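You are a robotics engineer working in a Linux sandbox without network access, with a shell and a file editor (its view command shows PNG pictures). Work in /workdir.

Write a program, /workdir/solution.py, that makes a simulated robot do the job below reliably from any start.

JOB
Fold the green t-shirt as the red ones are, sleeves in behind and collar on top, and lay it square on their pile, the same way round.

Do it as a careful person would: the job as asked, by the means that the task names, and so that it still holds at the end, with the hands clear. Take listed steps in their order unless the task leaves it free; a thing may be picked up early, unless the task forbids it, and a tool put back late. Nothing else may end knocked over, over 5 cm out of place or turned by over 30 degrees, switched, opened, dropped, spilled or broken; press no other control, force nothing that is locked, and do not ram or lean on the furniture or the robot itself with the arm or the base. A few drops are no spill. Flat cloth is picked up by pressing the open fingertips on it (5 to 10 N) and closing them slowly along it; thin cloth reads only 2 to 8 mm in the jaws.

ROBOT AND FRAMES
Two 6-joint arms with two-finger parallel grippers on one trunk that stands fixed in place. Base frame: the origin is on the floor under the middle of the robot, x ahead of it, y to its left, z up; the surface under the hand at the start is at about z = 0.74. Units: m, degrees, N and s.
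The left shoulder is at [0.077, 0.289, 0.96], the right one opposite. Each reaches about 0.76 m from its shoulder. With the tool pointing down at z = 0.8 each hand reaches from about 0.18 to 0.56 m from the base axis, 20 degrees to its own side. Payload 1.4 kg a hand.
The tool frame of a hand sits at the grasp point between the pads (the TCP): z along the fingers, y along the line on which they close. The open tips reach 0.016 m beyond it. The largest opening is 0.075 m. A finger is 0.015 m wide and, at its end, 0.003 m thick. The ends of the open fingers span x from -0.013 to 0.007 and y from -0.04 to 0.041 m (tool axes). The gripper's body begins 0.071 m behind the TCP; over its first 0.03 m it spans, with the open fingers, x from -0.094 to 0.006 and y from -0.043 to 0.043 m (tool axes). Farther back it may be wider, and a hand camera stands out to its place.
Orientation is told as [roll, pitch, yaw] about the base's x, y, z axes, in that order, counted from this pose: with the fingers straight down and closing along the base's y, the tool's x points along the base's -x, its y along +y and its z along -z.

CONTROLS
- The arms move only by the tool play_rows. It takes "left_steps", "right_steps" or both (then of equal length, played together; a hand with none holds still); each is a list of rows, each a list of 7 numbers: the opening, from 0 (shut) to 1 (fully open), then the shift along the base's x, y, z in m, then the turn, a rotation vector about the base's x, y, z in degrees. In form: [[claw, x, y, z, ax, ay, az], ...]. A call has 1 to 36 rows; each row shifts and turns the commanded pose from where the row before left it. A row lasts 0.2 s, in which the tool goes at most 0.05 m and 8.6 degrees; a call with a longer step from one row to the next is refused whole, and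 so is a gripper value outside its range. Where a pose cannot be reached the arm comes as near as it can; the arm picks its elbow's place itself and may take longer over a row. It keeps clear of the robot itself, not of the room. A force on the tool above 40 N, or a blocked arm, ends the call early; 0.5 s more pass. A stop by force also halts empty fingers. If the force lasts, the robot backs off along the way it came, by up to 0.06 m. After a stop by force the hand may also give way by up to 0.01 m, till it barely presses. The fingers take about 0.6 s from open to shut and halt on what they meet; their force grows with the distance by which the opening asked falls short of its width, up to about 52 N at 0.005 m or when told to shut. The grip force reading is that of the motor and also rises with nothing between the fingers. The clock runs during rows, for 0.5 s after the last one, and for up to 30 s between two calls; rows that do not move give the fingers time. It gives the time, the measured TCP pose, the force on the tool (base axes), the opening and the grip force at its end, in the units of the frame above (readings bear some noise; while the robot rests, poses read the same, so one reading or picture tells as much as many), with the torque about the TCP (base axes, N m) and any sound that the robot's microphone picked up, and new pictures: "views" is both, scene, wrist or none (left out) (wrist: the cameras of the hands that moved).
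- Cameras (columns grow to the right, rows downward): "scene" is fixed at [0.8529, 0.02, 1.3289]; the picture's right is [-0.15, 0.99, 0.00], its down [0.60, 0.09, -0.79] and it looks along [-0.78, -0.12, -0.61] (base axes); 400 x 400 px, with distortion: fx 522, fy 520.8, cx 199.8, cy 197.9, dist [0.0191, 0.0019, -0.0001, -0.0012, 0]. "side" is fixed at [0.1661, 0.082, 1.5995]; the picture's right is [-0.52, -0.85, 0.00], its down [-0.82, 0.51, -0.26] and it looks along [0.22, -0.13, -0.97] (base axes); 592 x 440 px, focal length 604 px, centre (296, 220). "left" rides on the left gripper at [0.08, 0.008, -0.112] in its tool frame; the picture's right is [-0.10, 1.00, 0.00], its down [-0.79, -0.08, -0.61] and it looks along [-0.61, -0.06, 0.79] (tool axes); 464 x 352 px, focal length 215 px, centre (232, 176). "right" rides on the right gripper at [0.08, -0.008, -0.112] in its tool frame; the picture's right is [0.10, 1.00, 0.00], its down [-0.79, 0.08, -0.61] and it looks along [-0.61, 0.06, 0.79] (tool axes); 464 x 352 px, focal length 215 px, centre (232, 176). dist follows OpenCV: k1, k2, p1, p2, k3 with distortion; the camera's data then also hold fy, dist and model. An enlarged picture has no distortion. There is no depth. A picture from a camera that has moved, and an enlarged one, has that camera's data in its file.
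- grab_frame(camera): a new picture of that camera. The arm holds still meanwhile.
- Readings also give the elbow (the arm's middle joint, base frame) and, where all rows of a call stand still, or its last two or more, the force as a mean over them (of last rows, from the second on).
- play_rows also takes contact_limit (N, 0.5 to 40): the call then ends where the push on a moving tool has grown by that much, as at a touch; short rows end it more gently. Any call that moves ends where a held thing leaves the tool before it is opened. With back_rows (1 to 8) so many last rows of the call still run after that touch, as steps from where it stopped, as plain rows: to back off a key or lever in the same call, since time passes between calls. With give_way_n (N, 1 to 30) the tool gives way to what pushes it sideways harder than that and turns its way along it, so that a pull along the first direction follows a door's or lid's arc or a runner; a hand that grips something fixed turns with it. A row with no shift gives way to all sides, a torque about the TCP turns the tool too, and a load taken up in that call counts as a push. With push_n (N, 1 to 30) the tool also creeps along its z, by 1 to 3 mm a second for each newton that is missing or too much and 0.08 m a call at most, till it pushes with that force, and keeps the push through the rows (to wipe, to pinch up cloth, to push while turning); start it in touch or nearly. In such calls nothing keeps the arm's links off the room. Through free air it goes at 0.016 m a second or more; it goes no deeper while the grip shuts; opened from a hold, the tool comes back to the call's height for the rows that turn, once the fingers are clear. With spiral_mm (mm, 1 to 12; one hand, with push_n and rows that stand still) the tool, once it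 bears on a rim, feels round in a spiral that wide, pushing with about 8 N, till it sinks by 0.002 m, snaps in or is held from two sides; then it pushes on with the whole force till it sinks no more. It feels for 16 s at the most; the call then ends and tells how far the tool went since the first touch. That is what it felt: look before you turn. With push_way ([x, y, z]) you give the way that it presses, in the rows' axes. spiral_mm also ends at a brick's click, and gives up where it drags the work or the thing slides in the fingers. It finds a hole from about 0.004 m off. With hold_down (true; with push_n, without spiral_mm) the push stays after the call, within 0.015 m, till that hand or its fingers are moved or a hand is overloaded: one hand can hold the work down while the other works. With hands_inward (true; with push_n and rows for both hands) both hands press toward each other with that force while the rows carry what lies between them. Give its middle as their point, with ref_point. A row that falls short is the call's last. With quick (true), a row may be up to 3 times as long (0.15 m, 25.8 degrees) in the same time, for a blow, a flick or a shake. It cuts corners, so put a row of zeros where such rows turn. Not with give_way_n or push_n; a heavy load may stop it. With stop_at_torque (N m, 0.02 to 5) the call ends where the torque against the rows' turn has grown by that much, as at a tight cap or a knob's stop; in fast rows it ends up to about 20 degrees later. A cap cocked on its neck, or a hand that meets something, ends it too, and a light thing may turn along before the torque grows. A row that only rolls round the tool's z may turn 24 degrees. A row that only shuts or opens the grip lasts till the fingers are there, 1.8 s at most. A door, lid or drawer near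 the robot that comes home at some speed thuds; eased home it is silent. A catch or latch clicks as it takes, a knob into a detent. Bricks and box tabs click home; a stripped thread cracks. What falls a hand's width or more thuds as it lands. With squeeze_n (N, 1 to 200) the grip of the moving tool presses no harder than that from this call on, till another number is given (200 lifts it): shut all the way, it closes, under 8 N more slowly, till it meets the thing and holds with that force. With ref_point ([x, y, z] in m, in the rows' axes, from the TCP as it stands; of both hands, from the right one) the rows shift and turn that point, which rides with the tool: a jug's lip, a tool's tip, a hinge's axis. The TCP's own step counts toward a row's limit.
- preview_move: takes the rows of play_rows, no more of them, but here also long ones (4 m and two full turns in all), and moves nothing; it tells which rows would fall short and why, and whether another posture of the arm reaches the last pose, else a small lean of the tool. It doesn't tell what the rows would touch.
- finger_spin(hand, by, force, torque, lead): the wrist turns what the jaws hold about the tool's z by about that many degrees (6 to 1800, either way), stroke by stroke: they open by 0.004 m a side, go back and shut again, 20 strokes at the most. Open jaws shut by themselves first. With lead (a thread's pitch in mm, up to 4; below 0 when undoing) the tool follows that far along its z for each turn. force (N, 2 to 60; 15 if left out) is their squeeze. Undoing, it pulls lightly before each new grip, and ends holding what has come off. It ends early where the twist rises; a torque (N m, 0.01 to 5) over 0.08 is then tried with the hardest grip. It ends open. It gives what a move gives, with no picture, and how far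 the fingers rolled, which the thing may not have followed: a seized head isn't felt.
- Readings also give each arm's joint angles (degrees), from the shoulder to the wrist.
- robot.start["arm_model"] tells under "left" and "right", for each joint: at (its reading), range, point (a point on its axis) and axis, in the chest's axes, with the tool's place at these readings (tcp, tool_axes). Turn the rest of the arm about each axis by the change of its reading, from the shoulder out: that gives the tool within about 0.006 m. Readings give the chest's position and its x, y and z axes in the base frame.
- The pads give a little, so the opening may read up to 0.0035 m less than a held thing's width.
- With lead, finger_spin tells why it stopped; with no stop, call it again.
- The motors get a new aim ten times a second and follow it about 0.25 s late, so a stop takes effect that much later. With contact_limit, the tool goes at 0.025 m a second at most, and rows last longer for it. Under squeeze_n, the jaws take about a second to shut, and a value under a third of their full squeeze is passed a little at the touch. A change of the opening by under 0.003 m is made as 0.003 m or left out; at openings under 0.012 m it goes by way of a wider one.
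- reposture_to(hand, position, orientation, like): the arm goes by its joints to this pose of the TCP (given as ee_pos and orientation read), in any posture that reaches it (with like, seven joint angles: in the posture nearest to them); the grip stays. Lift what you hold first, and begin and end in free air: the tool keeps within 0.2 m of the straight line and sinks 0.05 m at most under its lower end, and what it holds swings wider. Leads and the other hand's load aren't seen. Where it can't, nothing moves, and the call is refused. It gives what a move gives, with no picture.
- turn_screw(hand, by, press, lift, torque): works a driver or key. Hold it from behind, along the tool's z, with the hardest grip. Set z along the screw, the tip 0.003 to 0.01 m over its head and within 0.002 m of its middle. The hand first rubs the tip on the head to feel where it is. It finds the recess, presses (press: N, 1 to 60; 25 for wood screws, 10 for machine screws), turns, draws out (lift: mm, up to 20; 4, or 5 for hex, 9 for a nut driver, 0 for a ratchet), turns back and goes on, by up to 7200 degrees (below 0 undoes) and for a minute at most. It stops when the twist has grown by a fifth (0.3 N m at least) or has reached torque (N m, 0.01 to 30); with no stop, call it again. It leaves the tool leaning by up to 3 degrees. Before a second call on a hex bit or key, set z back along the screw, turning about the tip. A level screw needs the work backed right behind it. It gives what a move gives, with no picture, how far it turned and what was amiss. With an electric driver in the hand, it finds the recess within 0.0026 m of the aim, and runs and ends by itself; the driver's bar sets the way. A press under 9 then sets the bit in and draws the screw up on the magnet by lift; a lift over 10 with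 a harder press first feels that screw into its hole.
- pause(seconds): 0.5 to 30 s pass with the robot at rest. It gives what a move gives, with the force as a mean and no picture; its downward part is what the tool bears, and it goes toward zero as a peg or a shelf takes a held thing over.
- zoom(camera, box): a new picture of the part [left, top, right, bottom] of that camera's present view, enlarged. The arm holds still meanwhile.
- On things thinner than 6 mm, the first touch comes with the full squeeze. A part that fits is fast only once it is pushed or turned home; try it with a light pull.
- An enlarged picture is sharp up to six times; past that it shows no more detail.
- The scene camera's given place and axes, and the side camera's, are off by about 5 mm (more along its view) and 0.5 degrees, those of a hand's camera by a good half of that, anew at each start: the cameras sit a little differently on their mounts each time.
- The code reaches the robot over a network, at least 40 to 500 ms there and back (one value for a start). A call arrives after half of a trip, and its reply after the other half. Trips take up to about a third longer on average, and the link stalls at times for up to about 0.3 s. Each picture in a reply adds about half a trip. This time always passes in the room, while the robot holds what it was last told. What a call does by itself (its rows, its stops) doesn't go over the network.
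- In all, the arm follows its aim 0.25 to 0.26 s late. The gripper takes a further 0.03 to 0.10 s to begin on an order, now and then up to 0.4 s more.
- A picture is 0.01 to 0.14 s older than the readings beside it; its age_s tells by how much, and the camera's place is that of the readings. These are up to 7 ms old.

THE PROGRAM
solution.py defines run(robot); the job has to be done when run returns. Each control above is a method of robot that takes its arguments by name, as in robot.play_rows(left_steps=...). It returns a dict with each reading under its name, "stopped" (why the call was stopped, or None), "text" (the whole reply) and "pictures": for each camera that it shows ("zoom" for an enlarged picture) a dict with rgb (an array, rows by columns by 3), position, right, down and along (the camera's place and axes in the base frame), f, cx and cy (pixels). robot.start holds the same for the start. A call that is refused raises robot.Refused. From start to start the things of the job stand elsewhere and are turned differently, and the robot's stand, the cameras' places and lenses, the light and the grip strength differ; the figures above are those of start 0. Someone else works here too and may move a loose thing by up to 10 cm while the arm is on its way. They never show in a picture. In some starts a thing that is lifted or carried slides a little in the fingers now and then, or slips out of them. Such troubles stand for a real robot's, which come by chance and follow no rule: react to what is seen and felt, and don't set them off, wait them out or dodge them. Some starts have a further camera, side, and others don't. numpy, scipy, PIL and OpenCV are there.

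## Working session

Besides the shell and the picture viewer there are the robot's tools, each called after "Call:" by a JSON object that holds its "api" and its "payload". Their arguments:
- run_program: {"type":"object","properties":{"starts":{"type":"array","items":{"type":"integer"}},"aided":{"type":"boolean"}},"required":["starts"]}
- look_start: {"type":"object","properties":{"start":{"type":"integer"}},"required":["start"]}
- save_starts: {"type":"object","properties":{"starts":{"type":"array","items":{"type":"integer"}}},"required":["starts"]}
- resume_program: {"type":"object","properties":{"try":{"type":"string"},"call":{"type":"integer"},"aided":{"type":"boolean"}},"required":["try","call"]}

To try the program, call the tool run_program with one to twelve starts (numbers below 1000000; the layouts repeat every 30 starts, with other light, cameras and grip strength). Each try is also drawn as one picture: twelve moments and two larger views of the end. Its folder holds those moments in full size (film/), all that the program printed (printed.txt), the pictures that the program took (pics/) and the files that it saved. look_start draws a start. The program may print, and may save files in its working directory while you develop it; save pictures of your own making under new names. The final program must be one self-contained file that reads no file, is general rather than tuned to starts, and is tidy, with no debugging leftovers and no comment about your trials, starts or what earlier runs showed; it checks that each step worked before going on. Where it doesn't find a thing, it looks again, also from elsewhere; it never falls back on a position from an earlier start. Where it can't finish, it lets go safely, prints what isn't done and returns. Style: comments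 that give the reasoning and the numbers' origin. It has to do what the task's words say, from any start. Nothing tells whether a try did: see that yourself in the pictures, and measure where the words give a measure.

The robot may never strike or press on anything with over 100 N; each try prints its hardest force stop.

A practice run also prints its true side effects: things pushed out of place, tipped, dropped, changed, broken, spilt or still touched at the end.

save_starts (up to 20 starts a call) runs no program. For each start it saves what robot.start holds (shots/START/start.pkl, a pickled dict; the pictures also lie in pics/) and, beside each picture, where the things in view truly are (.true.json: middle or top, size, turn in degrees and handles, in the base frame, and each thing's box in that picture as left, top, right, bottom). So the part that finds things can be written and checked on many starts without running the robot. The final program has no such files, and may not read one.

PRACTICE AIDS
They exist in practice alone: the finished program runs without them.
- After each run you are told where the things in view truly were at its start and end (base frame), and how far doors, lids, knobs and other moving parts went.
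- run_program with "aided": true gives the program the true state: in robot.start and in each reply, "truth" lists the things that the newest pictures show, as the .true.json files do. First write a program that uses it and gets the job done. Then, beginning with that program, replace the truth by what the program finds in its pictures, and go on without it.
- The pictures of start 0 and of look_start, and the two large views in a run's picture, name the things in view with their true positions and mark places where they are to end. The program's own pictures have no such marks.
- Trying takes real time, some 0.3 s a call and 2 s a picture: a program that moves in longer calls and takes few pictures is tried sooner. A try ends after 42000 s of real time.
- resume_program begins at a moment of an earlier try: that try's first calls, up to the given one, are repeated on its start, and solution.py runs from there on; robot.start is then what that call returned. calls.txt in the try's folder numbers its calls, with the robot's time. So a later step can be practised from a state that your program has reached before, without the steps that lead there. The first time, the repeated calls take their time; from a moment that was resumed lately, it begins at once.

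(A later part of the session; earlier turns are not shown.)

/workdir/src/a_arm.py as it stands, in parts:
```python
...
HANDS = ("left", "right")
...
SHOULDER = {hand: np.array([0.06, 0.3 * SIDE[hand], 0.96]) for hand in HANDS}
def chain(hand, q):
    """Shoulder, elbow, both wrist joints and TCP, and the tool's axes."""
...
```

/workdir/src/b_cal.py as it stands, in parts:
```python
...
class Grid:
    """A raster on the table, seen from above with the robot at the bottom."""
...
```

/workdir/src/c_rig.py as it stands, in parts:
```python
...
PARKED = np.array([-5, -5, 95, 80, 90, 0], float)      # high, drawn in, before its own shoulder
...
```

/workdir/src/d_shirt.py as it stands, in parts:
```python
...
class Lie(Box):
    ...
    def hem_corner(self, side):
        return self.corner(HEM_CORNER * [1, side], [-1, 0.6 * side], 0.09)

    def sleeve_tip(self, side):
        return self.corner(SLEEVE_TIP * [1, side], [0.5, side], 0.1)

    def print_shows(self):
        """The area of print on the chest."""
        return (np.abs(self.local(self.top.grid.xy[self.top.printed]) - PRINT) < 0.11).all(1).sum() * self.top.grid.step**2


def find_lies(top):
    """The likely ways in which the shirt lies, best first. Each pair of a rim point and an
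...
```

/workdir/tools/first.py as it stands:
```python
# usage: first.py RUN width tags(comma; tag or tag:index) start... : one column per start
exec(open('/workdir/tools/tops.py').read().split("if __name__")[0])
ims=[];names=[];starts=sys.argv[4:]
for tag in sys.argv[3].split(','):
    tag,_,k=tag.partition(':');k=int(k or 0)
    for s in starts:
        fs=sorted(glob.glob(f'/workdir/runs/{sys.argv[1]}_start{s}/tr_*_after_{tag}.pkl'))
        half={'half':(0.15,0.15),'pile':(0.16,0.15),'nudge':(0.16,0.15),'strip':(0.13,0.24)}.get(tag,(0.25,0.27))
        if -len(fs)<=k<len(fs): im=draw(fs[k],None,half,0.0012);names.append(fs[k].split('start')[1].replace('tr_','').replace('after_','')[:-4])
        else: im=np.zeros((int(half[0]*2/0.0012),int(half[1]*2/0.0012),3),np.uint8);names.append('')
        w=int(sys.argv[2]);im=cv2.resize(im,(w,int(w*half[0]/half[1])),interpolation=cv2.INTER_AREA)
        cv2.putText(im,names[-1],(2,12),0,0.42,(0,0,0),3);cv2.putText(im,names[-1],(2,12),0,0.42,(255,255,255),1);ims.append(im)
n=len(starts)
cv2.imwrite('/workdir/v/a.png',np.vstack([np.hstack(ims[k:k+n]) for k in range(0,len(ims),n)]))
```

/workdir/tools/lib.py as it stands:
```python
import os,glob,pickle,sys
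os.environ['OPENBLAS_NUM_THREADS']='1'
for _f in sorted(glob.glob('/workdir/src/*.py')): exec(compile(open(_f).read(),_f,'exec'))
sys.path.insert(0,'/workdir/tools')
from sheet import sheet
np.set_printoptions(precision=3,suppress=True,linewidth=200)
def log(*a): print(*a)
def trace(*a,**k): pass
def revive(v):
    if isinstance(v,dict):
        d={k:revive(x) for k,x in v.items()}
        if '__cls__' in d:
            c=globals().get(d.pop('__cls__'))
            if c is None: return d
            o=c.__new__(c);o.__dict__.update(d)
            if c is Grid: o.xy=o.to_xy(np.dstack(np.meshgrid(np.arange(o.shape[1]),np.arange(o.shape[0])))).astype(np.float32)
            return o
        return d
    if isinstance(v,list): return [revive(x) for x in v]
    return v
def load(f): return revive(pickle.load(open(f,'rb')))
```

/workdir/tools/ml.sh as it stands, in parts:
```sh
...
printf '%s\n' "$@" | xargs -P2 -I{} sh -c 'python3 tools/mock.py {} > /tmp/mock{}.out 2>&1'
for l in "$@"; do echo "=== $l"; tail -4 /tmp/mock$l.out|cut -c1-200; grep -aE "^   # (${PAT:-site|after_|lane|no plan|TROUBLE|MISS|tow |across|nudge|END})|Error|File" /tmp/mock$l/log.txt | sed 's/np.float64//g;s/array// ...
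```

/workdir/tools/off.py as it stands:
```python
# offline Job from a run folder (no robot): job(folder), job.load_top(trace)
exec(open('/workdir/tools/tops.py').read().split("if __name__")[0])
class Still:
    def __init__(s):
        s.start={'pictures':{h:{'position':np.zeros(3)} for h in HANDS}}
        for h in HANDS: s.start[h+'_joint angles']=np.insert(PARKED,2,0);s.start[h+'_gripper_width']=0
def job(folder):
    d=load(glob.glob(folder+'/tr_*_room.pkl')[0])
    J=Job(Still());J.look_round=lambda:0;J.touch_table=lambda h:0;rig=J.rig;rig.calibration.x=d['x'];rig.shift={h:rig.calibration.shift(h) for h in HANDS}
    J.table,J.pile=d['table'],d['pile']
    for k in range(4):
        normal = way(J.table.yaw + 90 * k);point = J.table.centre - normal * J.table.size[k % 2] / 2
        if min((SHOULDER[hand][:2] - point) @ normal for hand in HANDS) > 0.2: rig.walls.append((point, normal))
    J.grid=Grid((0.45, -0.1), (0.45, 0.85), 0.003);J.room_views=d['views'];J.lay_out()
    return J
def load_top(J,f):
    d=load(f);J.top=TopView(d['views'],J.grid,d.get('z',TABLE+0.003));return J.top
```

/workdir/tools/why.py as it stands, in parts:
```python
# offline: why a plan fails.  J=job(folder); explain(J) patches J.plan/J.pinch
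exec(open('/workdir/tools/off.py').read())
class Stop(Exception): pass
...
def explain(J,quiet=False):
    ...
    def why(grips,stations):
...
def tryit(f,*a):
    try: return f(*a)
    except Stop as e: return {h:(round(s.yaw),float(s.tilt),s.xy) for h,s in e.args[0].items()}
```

View /workdir/v/a.png

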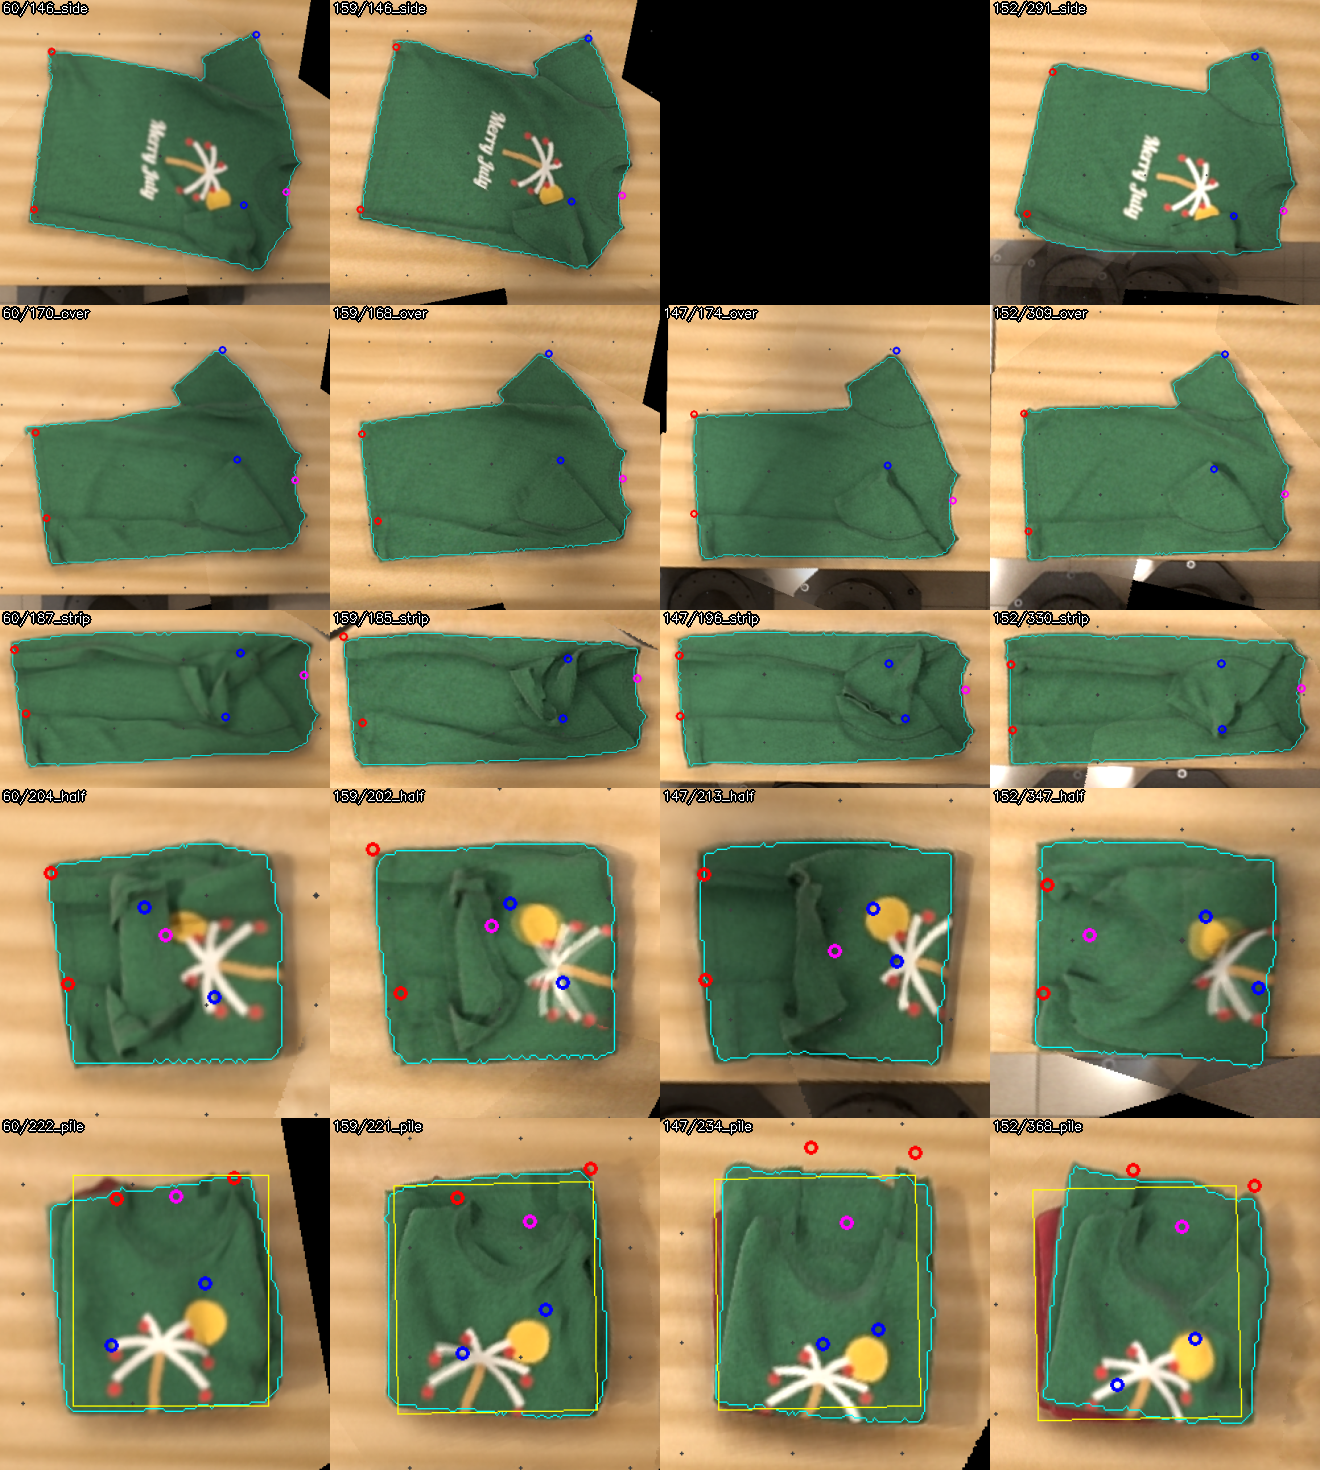

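```bash
cd /workdir && python3 tools/first.py 027 330 over,strip:0,strip:1,half,across,pile 76 106 46 85; for s in 76 106; do grep -a -A60 "after_across" runs/027_start$s/log.txt | grep -av grab_frame | cut -c1-250 | sed 's/array//g;s/np.float64//g' | head -32; done
```

```text
   # after_across 2 0.0444
   # box [0.479 0.203] 64.5 [0.204 0.219] out 0.008 in 0.014 creases 15.8
238 [294.6|3349] play_rows r9:[ 0.569 -0.189  1.198] F[9.0, 0.0, 7.3] w0.0301
   # pile {'centre': ([ 0.723, -0.091]), 'yaw': 45.97103500366211, 'size': ([0.206, 0.18 ])}
   # tow [98, 91, 83, 77, 69, 59] 59 40 0.74
241 [298.7|3355] play_rows l11:[0.247 0.456 1.038] F[2.5, 2.0, 2.3] w0.0297 r11:[0.511 0.094 0.847] F[5.7, 6.6, 0.3] w0.0451
   # hover {'right': (([-0.   , -0.002]), (0.04116553297903436))} {'right': ([-0.001, -0.002, -0.002])}
244 [303.4|3410] play_rows r15:[0.512 0.102 0.766] F[1.9, 2.6, 7.8] w0.0072
   T {'own_corners': [[0.492, 0.305, 0.757], [0.591, 0.236, 0.741], [0.479, 0.147, 0.744], [0.51, 0.162, 0.753]], 'neck': [0.479, 0.19, 0.77], 'top_z': 0.795}
   # pinched {'right': (([0.522, 0.092, 0.749]), ([0.521, 0.084]), -10, 39.0, 0.0072)}
245 [309.4|3624] play_rows r26:[ 0.72  -0.22   0.814] F[6.2, 1.2, -0.5] w0.0063
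   T {'own_corners': [[0.731, 0.018, 0.801], [0.865, -0.076, 0.785], [0.695, -0.141, 0.786], [0.729, -0.134, 0.794]], 'neck': [0.761, -0.041, 0.787], 'top_z': 0.818}
   T {'own_corners': [[0.731, 0.018, 0.801], [0.865, -0.076, 0.785], [0.695, -0.141, 0.786], [0.729, -0.134, 0.794]], 'neck': [0.761, -0.042, 0.787], 'top_z': 0.818}
248 [312.6|3701] play_rows r7:[ 0.716 -0.243  0.919] F[15.9, 1.0, 1.8] w0.0451
   T {'own_corners': [[0.731, 0.018, 0.801], [0.865, -0.077, 0.785], [0.695, -0.141, 0.786], [0.729, -0.133, 0.795]], 'neck': [0.761, -0.041, 0.787], 'top_z': 0.818}
249 [314.4|3704] play_rows r5:[ 0.569 -0.188  1.198] F[1.7, 0.5, 1.0] w0.0301
   # pile {'centre': ([ 0.723, -0.091]), 'yaw': 45.97103500366211, 'size': ([0.206, 0.18 ])}
   # after_pile
   # box [ 0.706 -0.098] 50.4 [0.208 0.21 ] out 0.005 in 0.015 creases 6.2
   # lies [-0.015  0.007] 4.5 [0.209 0.21 ] askew 0.038 out 0.005 fill 0.99 chest [-0.051 -0.006] creases 6.0
   # fault isn't square on the pile
   # lie 0.37 140 0.044
252 [318.1|3713] play_rows r6:[ 0.579 -0.104  0.881] F[14.1, 5.5, 2.0] w0.0301
   # hover {'right': (([-0.008,  0.002]), (0.047836636148643974))} {'right': ([-0.001,  0.   ,  0.002])}
255 [322.8|3794] play_rows r15:[ 0.556 -0.112  0.767] F[5.3, 2.2, 0.6] w0.0
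   T {'own_corners': [[0.73, 0.018, 0.801], [0.865, -0.076, 0.786], [0.695, -0.141, 0.786], [0.726, -0.132, 0.799]], 'neck': [0.753, -0.039, 0.787], 'top_z': 0.816}
   # pinched {'right': (([ 0.558, -0.117,  0.75 ]), ([ 0.583, -0.108]), 4, 19.0, 0.0)}
256 [325.1|3847] play_rows r7:[ 0.579 -0.105  0.878] F[-3.6, -2.2, -2.9] w0.03
   T {'own_corners': [[0.731, 0.018, 0.8], [0.865, -0.076, 0.785], [0.695, -0.141, 0.786], [0.727, -0.132, 0.797]], 'neck': [0.755, -0.039, 0.787], 'top_z': 0.817}
   # MISS the fingers missed the cloth
257 [327.2|3852] play_rows r6:[ 0.569 -0.189  1.199] F[1.3, 0.5, 1.2] w0.03
   # pile {'centre': ([ 0.723, -0.091]), 'yaw': 45.97103500366211, 'size': ([0.206, 0.18 ])}
   # after_across 2 0.0422
   # box [0.474 0.199] 70.1 [0.205 0.202] out 0.005 in 0.009 creases 13.3
233 [334.1|3157] play_rows r9:[ 0.563 -0.191  1.197] F[-2.7, 0.5, -1.4] w0.0298
   # pile {'centre': ([ 0.729, -0.084]), 'yaw': 45.00004196166992, 'size': ([0.21 , 0.183])}
   # tow [108, 101, 93, 87, 81, 69] 69 45 0.75
236 [338.8|3165] play_rows l11:[0.246 0.454 1.038] F[1.2, 0.0, 1.4] w0.0301 r11:[0.505 0.091 0.848] F[-4.5, -4.8, -0.4] w0.0448
   # hover {'right': (([ 0.004, -0.004]), (0.06416760060194826))} {'right': ([ 0.001,  0.   , -0.002])}
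239 [344.1|3238] play_rows r15:[0.504 0.099 0.767] F[-7.6, -9.1, 10.8] w0.0084
   T {'own_corners': [[0.478, 0.295, 0.751], [0.601, 0.25, 0.755], [0.455, 0.175, 0.745], [0.501, 0.163, 0.748]], 'neck': [0.473, 0.173, 0.771], 'top_z': 0.805}
   # pinched {'right': (([0.517, 0.094, 0.75 ]), ([0.519, 0.086]), -5, 35.0, 0.0084)}
240 [350.3|3418] play_rows r26:[ 0.712 -0.215  0.817] F[9.6, 2.1, -0.2] w0.0079
   T {'own_corners': [[0.761, 0.01, 0.794], [0.857, -0.079, 0.798], [0.698, -0.095, 0.786], [0.735, -0.134, 0.792]], 'neck': [0.789, -0.05, 0.787], 'top_z': 0.821}
   R top [0.737, -0.086] -44.0
   T {'own_corners': [[0.761, 0.01, 0.794], [0.857, -0.079, 0.798], [0.698, -0.095, 0.786], [0.735, -0.134, 0.792]], 'neck': [0.789, -0.05, 0.787], 'top_z': 0.821}
243 [354.3|3552] play_rows r7:[ 0.708 -0.234  0.916] F[15.9, 2.3, 1.5] w0.0449
   T {'own_corners': [[0.761, 0.01, 0.794], [0.857, -0.079, 0.798], [0.698, -0.095, 0.786], [0.735, -0.133, 0.793]], 'neck': [0.79, -0.05, 0.788], 'top_z': 0.813}
244 [356.2|3556] play_rows r5:[ 0.564 -0.191  1.198] F[-0.3, 0.2, -1.7] w0.0299
   # pile {'centre': ([ 0.729, -0.084]), 'yaw': 45.00004196166992, 'size': ([0.21 , 0.183])}
   # after_pile
   # box [ 0.721 -0.092] 48.2 [0.212 0.209] out 0.004 in 0.013 creases 0.0
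   # lies [-0.01  0.  ] 3.2 [0.213 0.209] askew 0.028 out 0.004 fill 0.99 chest [-0.051 -0.012] creases 0.0
   # fault isn't square on the pile
   # lie 0.38 -130 0.044
247 [360.6|3566] play_rows r6:[ 0.594 -0.092  0.882] F[1.8, 0.2, 0.4] w0.0299
   # hover {'right': (([-0.004,  0.002]), (0.029235808162928256))} {'right': ([-0.   ,  0.001,  0.002])}
250 [366.0|3657] play_rows r15:[ 0.573 -0.1    0.773] F[4.0, 1.6, 4.2] w0.0059
   T {'own_corners': [[0.746, 0.011, 0.794], [0.849, -0.073, 0.801], [0.691, -0.095, 0.786], [0.728, -0.129, 0.791]], 'neck': [0.765, -0.041, 0.788], 'top_z': 0.823}
   # pinched {'right': (([ 0.582, -0.103,  0.755]), ([ 0.605, -0.093]), -3, 25.0, 0.0059)}
251 [369.5|3762] play_rows r13:[0.419 0.186 1.259] F[-3.5, -4.6, -6.5] w0.0055
   T {'own_corners': [[0.42, 0.237, 1.097], [0.433, 0.244, 0.972], [0.489, 0.165, 0.95], [0.475, 0.19, 1.14]], 'neck': [0.451, 0.253, 1.125], 'top_z': 1.274}
252 [372.5|3827] play_rows r10:[0.333 0.017 0.856] F[5.4, 5.5, 1.2] w0.0034
   T {'own_corners': [[0.39, 0.104, 0.746], [0.424, 0.166, 0.742], [0.437, 0.083, 0.741], [0.443, 0.041, 0.778]], 'neck': [0.403, 0.104, 0.755], 'top_z': 0.857}
```

View /workdir/v/a.png

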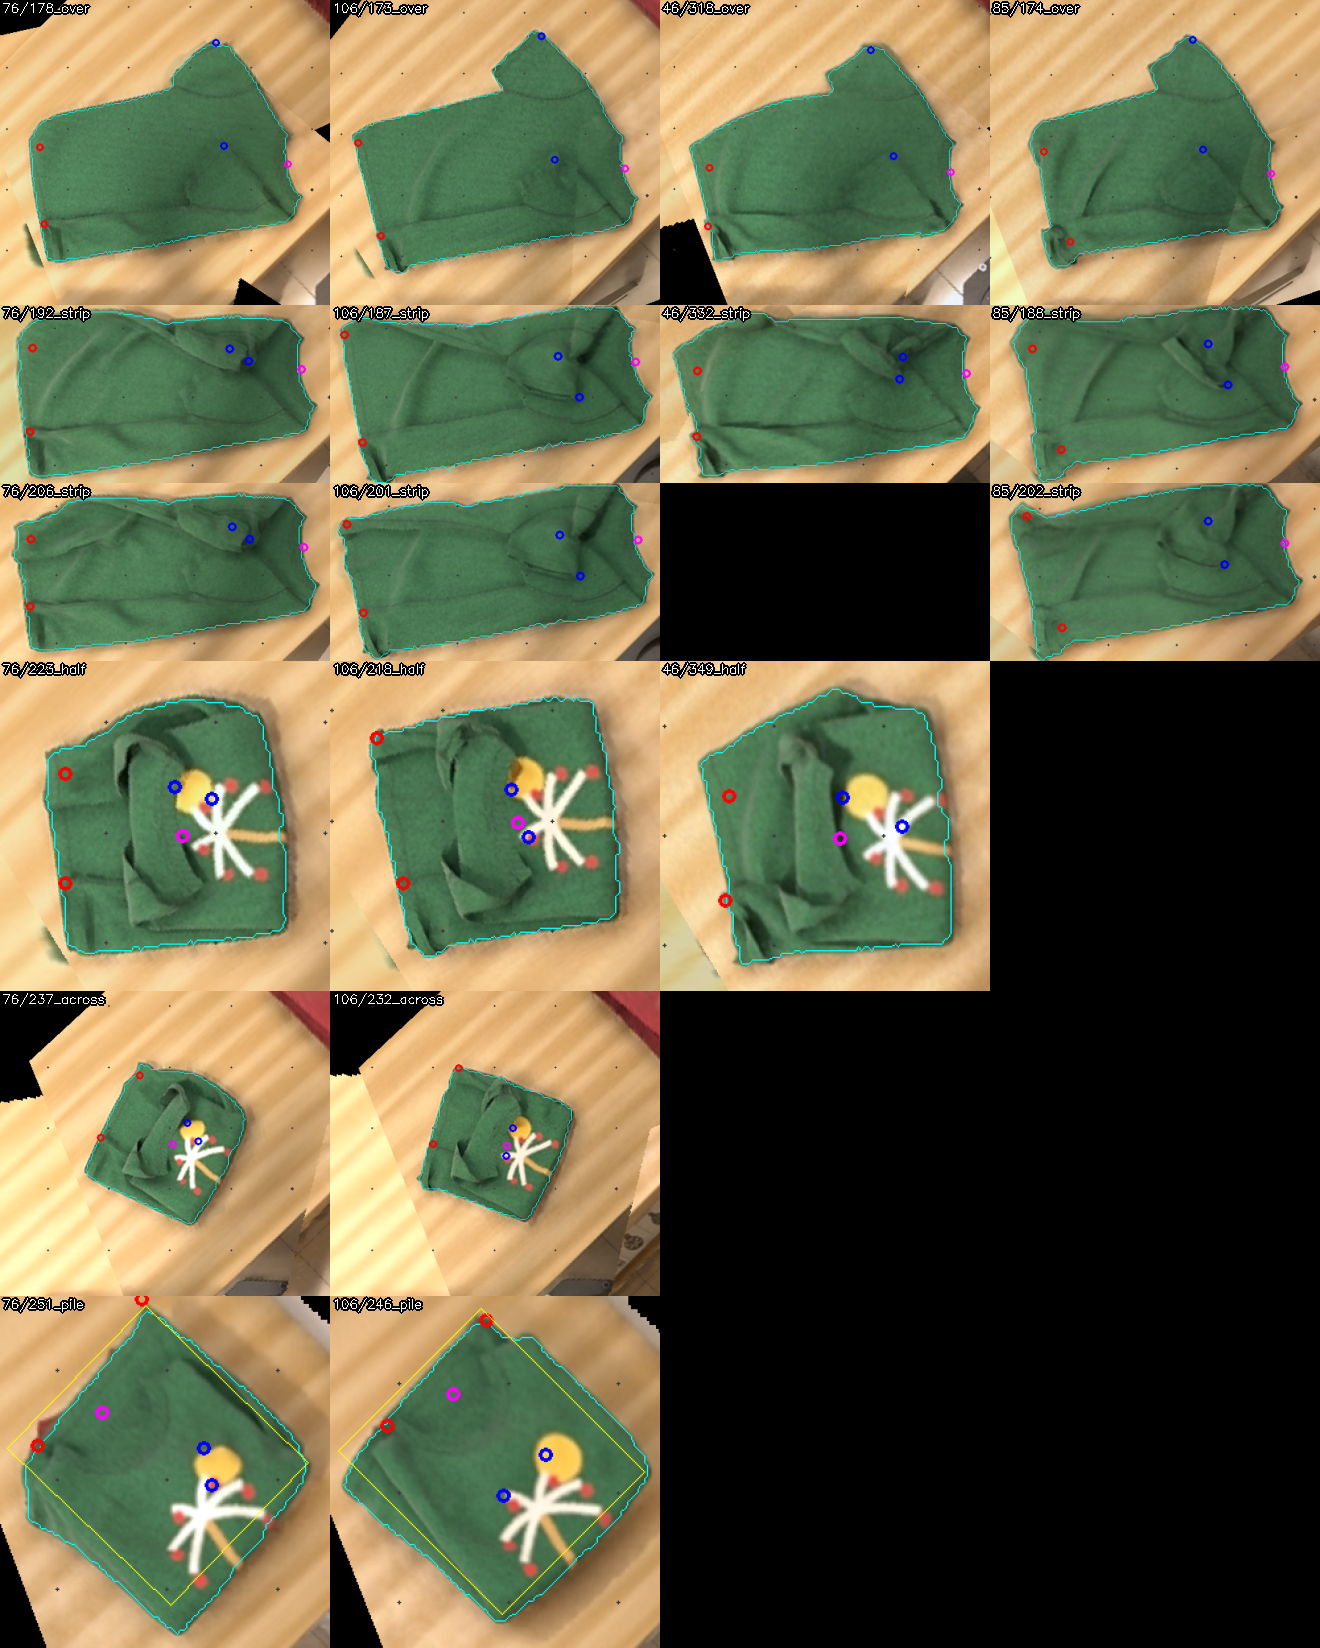

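```bash
cd /workdir && python3 - <<'E'
s=open('tools/off.py').read()
s=s.replace("if min((SHOULDER[hand][:2] - point) @ normal for hand in HANDS) > 0.2:","if ((np.array([chain(hand, PARKED)[0][:, :2] for hand in HANDS]) - point) @ normal).min() > 0.2:")
s=s.replace("J.grid=Grid((0.45, -0.1), (0.45, 0.85), 0.003)","J.grid=Grid((0.45, -0.05), (0.5, 0.88), 0.003)")
open('tools/off.py','w').write(s)
E
cat tools/tops.py | head -30; python3 tools/first.py 027 220 spread:0,spread:1,spread:2,spread:3,spread:4 46 55 70 130 40 152; grep -a "# site" runs/027_start{46,55,70,130,152}/log.txt | cut -c15-80 | paste - - - -
```

```text
# usage: tops.py out cols width glob...  : top-view mosaics of trace files with outline and truth
exec(open('/workdir/tools/lib.py').read())
def mosaic(views,g,z=TABLE+0.003):
    acc=np.zeros(g.shape+(3,),np.float32);W=np.zeros(g.shape,np.float32)
    for v in views:
        w=v.sees(g,2.2,z)/((0.2+v.slant(g)**2)*(v.C[2]-z))**4
        wood=colours(v)[...,2]>0
        gain=np.float32([215,170,115])/np.median(v.rgb[wood],axis=0) if wood.sum()>500 else 1
        acc+=v.warp(v.rgb,g,z)*gain*w[...,None];W+=w
    return (acc/(W[...,None]+1e-9)).clip(0,255).astype(np.uint8)[...,::-1].copy()
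def draw(f,centre=None,half=(0.3,0.36),step=0.0018):
    d=load(f);views=d['views']
    o=d.get('outline')
    if centre is None: centre=(o.max(0)+o.min(0))/2 if o is not None and len(o) else (0.42,0)
    g=Grid(centre,half,step);im=mosaic(views,g,d.get('z',TABLE+0.003));P=lambda p:tuple(np.round(g.to_px(p)).astype(int).tolist())
    for x in np.arange(0,1,0.1):
        for y in np.arange(-1,1,0.1): cv2.circle(im,P([x,y]),2 if abs(y)<1e-6 and abs(x-.4)<1e-6 else 1,(60,60,60),-1)
    if o is not None and len(o): cv2.polylines(im,[np.round(g.to_px(o)).astype(np.int32)],True,(255,255,0),1)
    t=d.get('truth')
    if t:
        for k,p in enumerate(t['own_corners']): cv2.circle(im,P(p),4,(0,0,255) if k<2 else (255,0,0),2)
        cv2.circle(im,P(t['neck']),4,(255,0,255),2)
    for h,p in d.get('tips',{}).items():
        if p[2]<0.95: cv2.drawMarker(im,P(p),(0,255,255),0,10,2)
    for poly in d.get('lines',[]): cv2.polylines(im,[np.round(g.to_px(poly)).astype(np.int32)],False,(0,255,255),1)
    for p in d.get('marks',[]): cv2.drawMarker(im,P(p),(255,255,255),1,8,1)
    return im
if __name__=='__main__':
    fs=[f for a in sys.argv[4:] for f in sorted(glob.glob(a))]
    sheet([draw(f) for f in fs],sys.argv[1],int(sys.argv[2]),int(sys.argv[3]),[f.split('start')[1].replace('tr_','')[:-4] for f in fs])
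46/log.txt:   # site spread [0.318 0.28 ] -2.0 0.005	46/log.txt:   # site hem [0.313 0.34 ] -14.0 0.001	46/log.txt:   # site side [0.27 0.22] 0.0 0.016	46/log.txt:   # site over [0.317 0.25 ] 4.0 0.0
55/log.txt:   # site spread [0.397 0.24 ] -10.0 0.006	55/log.txt:   # site hem [0.294 0.25 ] -4.0 0.0	55/log.txt:   # site side [0.315 0.29 ] -16.0 0.0	55/log.txt:   # site over [0.333 0.24 ] 6.0 0.0
70/log.txt:   # site spread [ 0.397 -0.25 ] 32.0 0.023	70/log.txt:   # site hem [ 0.331 -0.02 ] -22.0 0.029	70/log.txt:   # site side [ 0.347 -0.32 ] 28.0 0.018	70/log.txt:   # site over [ 0.387 -0.11 ] -42.0 0.014
130/log.txt:   # site spread [ 0.397 -0.25 ] 32.0 0.028	130/log.txt:   # site hem [ 0.335 -0.03 ] -24.0 0.03	130/log.txt:   # site side [ 0.347 -0.32 ] 28.0 0.022	130/log.txt:   # site over [ 0.392 -0.12 ] -44.0 0.022
152/log.txt:   # site spread [ 0.32 -0.08] 0.0 0.0	152/log.txt:   # site hem [0.338 0.04 ] -12.0 0.003	152/log.txt:   # site side [ 0.295 -0.08 ] 0.0 0.0	152/log.txt:   # site over [ 0.32 -0.08] 0.0 0.0
```

View /workdir/v/a.png

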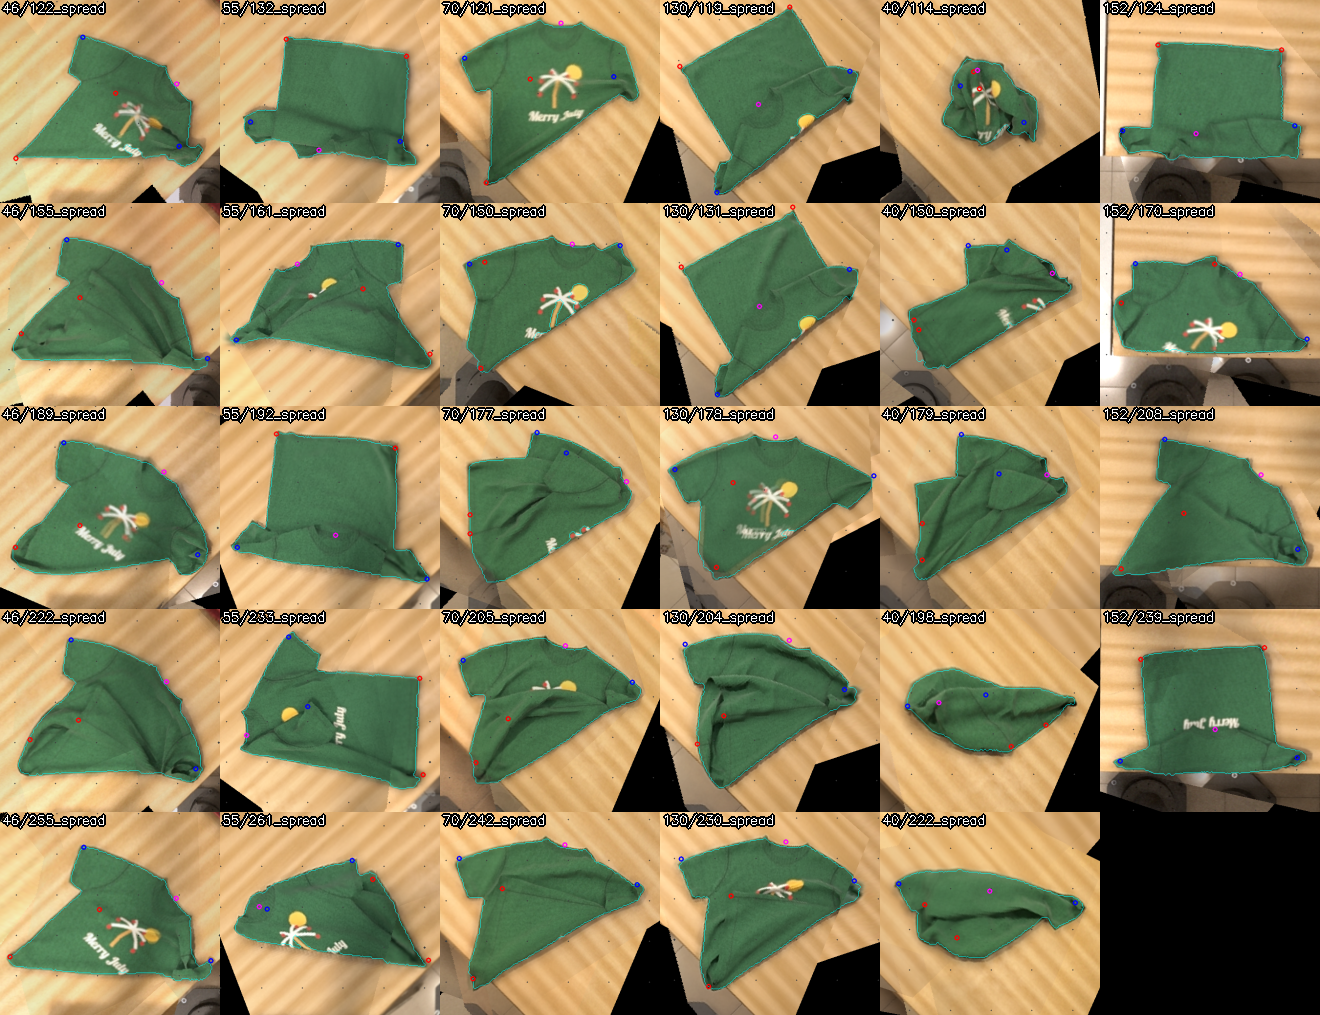

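```bash
cd /workdir && cat > /tmp/w1.py <<'E'
exec(open('/workdir/tools/why.py').read())
run_=sys.argv[1]
for a in sys.argv[2:]:
    s,calls=a.split(':')
    J=explain(job(f'/workdir/runs/{run_}_start{s}'))
    for c in calls.split(','):
        f=glob.glob(f'/workdir/runs/{run_}_start{s}/tr_{int(c):03d}_after_*.pkl')[0];top=load_top(J,f);last=f.split('after_')[1][:-4]
        J.history=['start',last];lie=find_lies(top)[0]
        print('==',s,c,last,round(lie.merit,2),round(lie.yaw),'print',round(lie.print_shows(),4),'hem',[lie.hem_corner(k) for k in (1,-1)],'sl',[lie.sleeve_tip(k) for k in (1,-1)])
        for n in os.environ.get('ST','turn_over,lay_by_side,lay_by_hem').split(','):
            r=tryit(getattr(J,n),lie);print('  ',n,r)
            if r: break
E
python3 /tmp/w1.py 027 55:132,192,233,275,289 130:119,146 40:250,265 152:140,254 2>&1 | sed 's/array//g' | cut -c1-230
```

```text
== 55 132 spread 0.62 173 print 0.0 hem [([0.624, 0.058]), ([0.664, 0.344])] sl [([0.356, 0.031]), ([0.437, 0.448])]
   turn_over False
   lay_by_side False
   fail left [0.647 0.331] depth 0.353 spots 9 .......... right [0.608 0.073] depth 0.230 spots 0 
   fail left [0.647 0.331] depth 0.353 spots 9 .......... right [0.608 0.073] depth 0.230 spots 0 
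   lay_by_hem False
== 55 192 spread 0.78 174 print 0.0 hem [([0.685, 0.065]), ([0.721, 0.347])] sl [([ 0.361, -0.016]), ([0.438, 0.458])]
   turn_over False
   lay_by_side False
   fail left [0.704 0.335] depth 0.309 spots 5 .......... right [0.671 0.081] depth 0.281 spots 0 
   fail left [0.704 0.335] depth 0.309 spots 5 .......... right [0.671 0.081] depth 0.281 spots 0 
   lay_by_hem False
== 55 233 spread 0.87 87 print 0.0026 hem [([0.347, 0.032]), ([0.602, 0.03 ])] sl [None, ([0.718, 0.341])]
   turn_over False
   fail left [0.589 0.047] depth 0.199 spots 9 .......... right [0.697 0.339] depth 0.311 spots 0 
   fail left [0.589 0.047] depth 0.199 spots 9 .......... right [0.697 0.339] depth 0.311 spots 0 
   fail left [0.589 0.047] depth 0.199 spots 9 .......... right [0.632 0.383] depth 0.327 spots 0 
   fail left [0.589 0.047] depth 0.199 spots 9 .......... right [0.632 0.383] depth 0.327 spots 0 
   lay_by_side False
   fail left [0.358 0.051] depth 0.037 spots 15 .......... right [0.589 0.047] depth 0.199 spots 5 .......... gaps [0.013 0.014 0.018 0.101 0.135 0.13  0.136 0.165 0.141 0.138 0.115 0.11 ] [60. 30.  0. 36.]
   fail left [0.358 0.051] depth 0.037 spots 15 .......... right [0.589 0.047] depth 0.199 spots 5 .......... gaps [0.013 0.014 0.018 0.101 0.132 0.132 0.127 0.166 0.146 0.144 0.115 0.11 ] [60. 30.  0. 36.]
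   fail left [0.589 0.047] depth 0.199 spots 8 .......... right [0.358 0.051] depth 0.037 spots 15 .......... gaps [-0.011 -0.01  -0.017  0.051  0.122  0.178  0.164  0.161  0.128  0.097  0.081  0.075] [-30. -45.  24.   0.]
   fail left [0.589 0.047] depth 0.199 spots 8 .......... right [0.358 0.051] depth 0.037 spots 15 .......... gaps [-0.011 -0.01  -0.017  0.052  0.12   0.185  0.17   0.163  0.132  0.101  0.084  0.075] [-30. -45.  24.   0.]
   lay_by_hem False
== 55 275 hem 0.47 2 print 0.0062 hem [([0.283, 0.378]), ([0.279, 0.11 ])] sl [([0.6  , 0.412]), ([0.59 , 0.069])]
   turn_over False
   fail left [0.295 0.361] depth 0.139 spots 17 .......... right [0.599 0.388] depth 0.333 spots 0 
   fail left [0.295 0.361] depth 0.139 spots 17 .......... right [0.599 0.388] depth 0.333 spots 0 
   fail left [0.295 0.361] depth 0.139 spots 15 .......... right [0.629 0.341] depth 0.358 spots 0 
   fail left [0.295 0.361] depth 0.139 spots 15 .......... right [0.629 0.341] depth 0.358 spots 0 
   lay_by_side False
   lay_by_hem {'left': (89, 0.0, ([0.295, 0.361])), 'right': (89, 3.0, ([0.293, 0.126]))}
== 55 289 hem 0.58 -2 print 0.0065 hem [([0.287, 0.384]), ([0.268, 0.121])] sl [([0.62, 0.4 ]), None]
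   turn_over False
   fail left [0.297 0.366] depth 0.137 spots 17 .......... right [0.608 0.383] depth 0.342 spots 0 
   fail left [0.297 0.366] depth 0.137 spots 17 .......... right [0.608 0.383] depth 0.342 spots 0 
   fail left [0.297 0.366] depth 0.137 spots 15 .......... right [0.638 0.335] depth 0.356 spots 0 
   fail left [0.297 0.366] depth 0.137 spots 15 .......... right [0.638 0.335] depth 0.356 spots 0 
   lay_by_side False
   lay_by_hem {'left': (71, 0.0, ([0.297, 0.366])), 'right': (86, 4.0, ([0.281, 0.138]))}
== 130 119 spread 0.73 -151 print 0.0 hem [([ 0.727, -0.273]), ([ 0.578, -0.012])] sl [([ 0.531, -0.429]), ([ 0.272, -0.095])]
   turn_over False
   lay_by_side False
   lay_by_hem {'left': (-60, 33.0, ([ 0.573, -0.032])), 'right': (-15, 42.0, ([ 0.706, -0.269]))}
== 130 146 hem 0.64 -12 print 0.0061 hem [None, ([ 0.255, -0.131])] sl [([0.619, 0.086]), ([ 0.506, -0.315])]
   turn_over False
   fail left [ 0.276 -0.131] depth -0.062 spots 13 .......... right [ 0.505 -0.294] depth 0.216 spots 16 .......... gaps [0.073 0.105 0.08  0.119 0.165 0.198 0.196 0.197 0.188 0.194 0.162 0.127] [  27. -103.    0.    0.]
   fail left [ 0.276 -0.131] depth -0.062 spots 13 .......... right [ 0.505 -0.294] depth 0.216 spots 16 .......... gaps [0.073 0.105 0.08  0.117 0.164 0.207 0.203 0.194 0.186 0.197 0.177 0.147] [  27. -103.    0.    0.]
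   fail left [ 0.276 -0.131] depth -0.062 spots 13 .......... right [ 0.555 -0.244] depth 0.215 spots 9 .......... gaps [0.056 0.069 0.058 0.118 0.159 0.204 0.199 0.19  0.182 0.182 0.183 0.15 ] [  24. -101.    0.    0.]
   fail left [ 0.276 -0.131] depth -0.062 spots 13 .......... right [ 0.555 -0.244] depth 0.215 spots 9 .......... gaps [0.056 0.069 0.058 0.12  0.157 0.2   0.196 0.189 0.18  0.186 0.175 0.169] [  24. -101.    0.    0.]
   lay_by_side False
   lay_by_hem False
== 40 250 spread 0.85 -146 print 0.0014 hem [([ 0.716, -0.201]), ([0.555, 0.039])] sl [([ 0.521, -0.458]), ([ 0.304, -0.057])]
   turn_over False
   lay_by_side False
   lay_by_hem {'left': (-56, 23.0, ([0.548, 0.019])), 'right': (-11, 40.0, ([ 0.695, -0.199]))}
== 40 265 hem 0.74 -26 print 0.0 hem [None, ([ 0.247, -0.13 ])] sl [([0.675, 0.08 ]), ([ 0.523, -0.291])]
   turn_over False
   fail left [ 0.268 -0.132] depth -0.043 spots 12 .......... right [ 0.523 -0.27 ] depth 0.235 spots 16 .......... gaps [0.064 0.081 0.068 0.112 0.145 0.19  0.184 0.176 0.171 0.18  0.162 0.154] [ 18. -91.   0.   0.]
   fail left [ 0.268 -0.132] depth -0.043 spots 12 .......... right [ 0.523 -0.27 ] depth 0.235 spots 16 .......... gaps [0.064 0.081 0.068 0.11  0.144 0.186 0.183 0.177 0.171 0.184 0.166 0.161] [ 18. -91.   0.   0.]
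   fail left [ 0.268 -0.132] depth -0.043 spots 14 .......... right [ 0.543 -0.256] depth 0.239 spots 8 .......... gaps [0.058 0.074 0.062 0.113 0.153 0.198 0.193 0.183 0.179 0.198 0.179 0.155] [ 22. -95.   0.   0.]
   fail left [ 0.268 -0.132] depth -0.043 spots 14 .......... right [ 0.543 -0.256] depth 0.239 spots 8 .......... gaps [0.058 0.074 0.062 0.114 0.153 0.193 0.19  0.184 0.177 0.202 0.183 0.176] [ 22. -95.   0.   0.]
   lay_by_side False
   lay_by_hem False
== 152 140 hem 1.06 -9 print 0.0065 hem [([0.331, 0.189]), ([ 0.284, -0.087])] sl [([0.69 , 0.167]), ([ 0.602, -0.225])]
   turn_over False
   fail left [ 0.303 -0.078] depth 0.011 spots 15 .......... right [ 0.597 -0.205] depth 0.305 spots 11 .......... gaps [0.071 0.077 0.069 0.161 0.185 0.211 0.213 0.217 0.205 0.195 0.194 0.188] [39. 13.  0. 19.]
   fail left [ 0.303 -0.078] depth 0.011 spots 15 .......... right [ 0.597 -0.205] depth 0.305 spots 11 .......... gaps [0.071 0.077 0.069 0.16  0.185 0.21  0.212 0.216 0.209 0.195 0.194 0.188] [39. 13.  0. 19.]
   fail left [ 0.303 -0.078] depth 0.011 spots 16 .......... right [ 0.637 -0.154] depth 0.338 spots 4 .......... gaps [0.051 0.055 0.054 0.145 0.181 0.213 0.208 0.21  0.196 0.186 0.187 0.181] [49. 11.  0. 30.]
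   fail left [ 0.303 -0.078] depth 0.011 spots 16 .......... right [ 0.637 -0.154] depth 0.338 spots 4 .......... gaps [0.051 0.055 0.054 0.145 0.18  0.21  0.212 0.209 0.201 0.186 0.187 0.181] [49. 11.  0. 30.]
   fail left [0.347 0.175] depth 0.009 spots 17 .......... right [0.673 0.156] depth 0.028 spots 0 
   fail left [0.347 0.175] depth 0.009 spots 17 .......... right [0.673 0.156] depth 0.028 spots 0 
   fail left [0.347 0.175] depth 0.009 spots 16 .......... right [0.681 0.092] depth 0.092 spots 0 
   fail left [0.347 0.175] depth 0.009 spots 16 .......... right [0.681 0.092] depth 0.092 spots 0 
   lay_by_side False
   fail left [0.347 0.175] depth 0.009 spots 16 .......... right [ 0.303 -0.078] depth 0.011 spots 15 .......... gaps [0.14  0.139 0.14  0.14  0.174 0.197 0.198 0.208 0.185 0.16  0.155 0.15 ] [ 20. -25.   0.   0.]
   fail left [0.347 0.175] depth 0.009 spots 16 .......... right [ 0.303 -0.078] depth 0.011 spots 15 .......... gaps [0.14  0.139 0.14  0.14  0.174 0.196 0.199 0.209 0.189 0.16  0.155 0.15 ] [ 20. -25.   0.   0.]
   lay_by_hem False
== 152 254 hem 0.77 -11 print 0.0 hem [([0.369, 0.189]), ([ 0.307, -0.102])] sl [([0.677, 0.205]), ([ 0.587, -0.219])]
   turn_over False
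   fail left [0.383 0.172] depth 0.012 spots 15 .......... right [0.663 0.19 ] depth -0.006 spots 0 
   fail left [0.383 0.172] depth 0.012 spots 15 .......... right [0.663 0.19 ] depth -0.006 spots 0 
   fail left [0.383 0.172] depth 0.012 spots 16 .......... right [0.678 0.122] depth 0.062 spots 0 
   fail left [0.383 0.172] depth 0.012 spots 16 .......... right [0.678 0.122] depth 0.062 spots 0 
   lay_by_side {'left': (11, 0.0, ([ 0.324, -0.091])), 'right': (-32, 17.0, ([ 0.583, -0.199]))}
```

```bash
cd /workdir && python3 tools/tops.py v/a.png 5 270 runs/027_start55/tr_{275,289}_after* runs/027_start130/tr_146_after* runs/027_start40/tr_{250,265}_after* runs/027_start152/tr_{140,254}_after* runs/027_start76/tr_{148,162}_after* runs/027_start106/tr_{142,157}_after* runs/027_start85/tr_{139,159}_after* runs/027_start46/tr_{288,303}_after*
```

```text
(no output)
```

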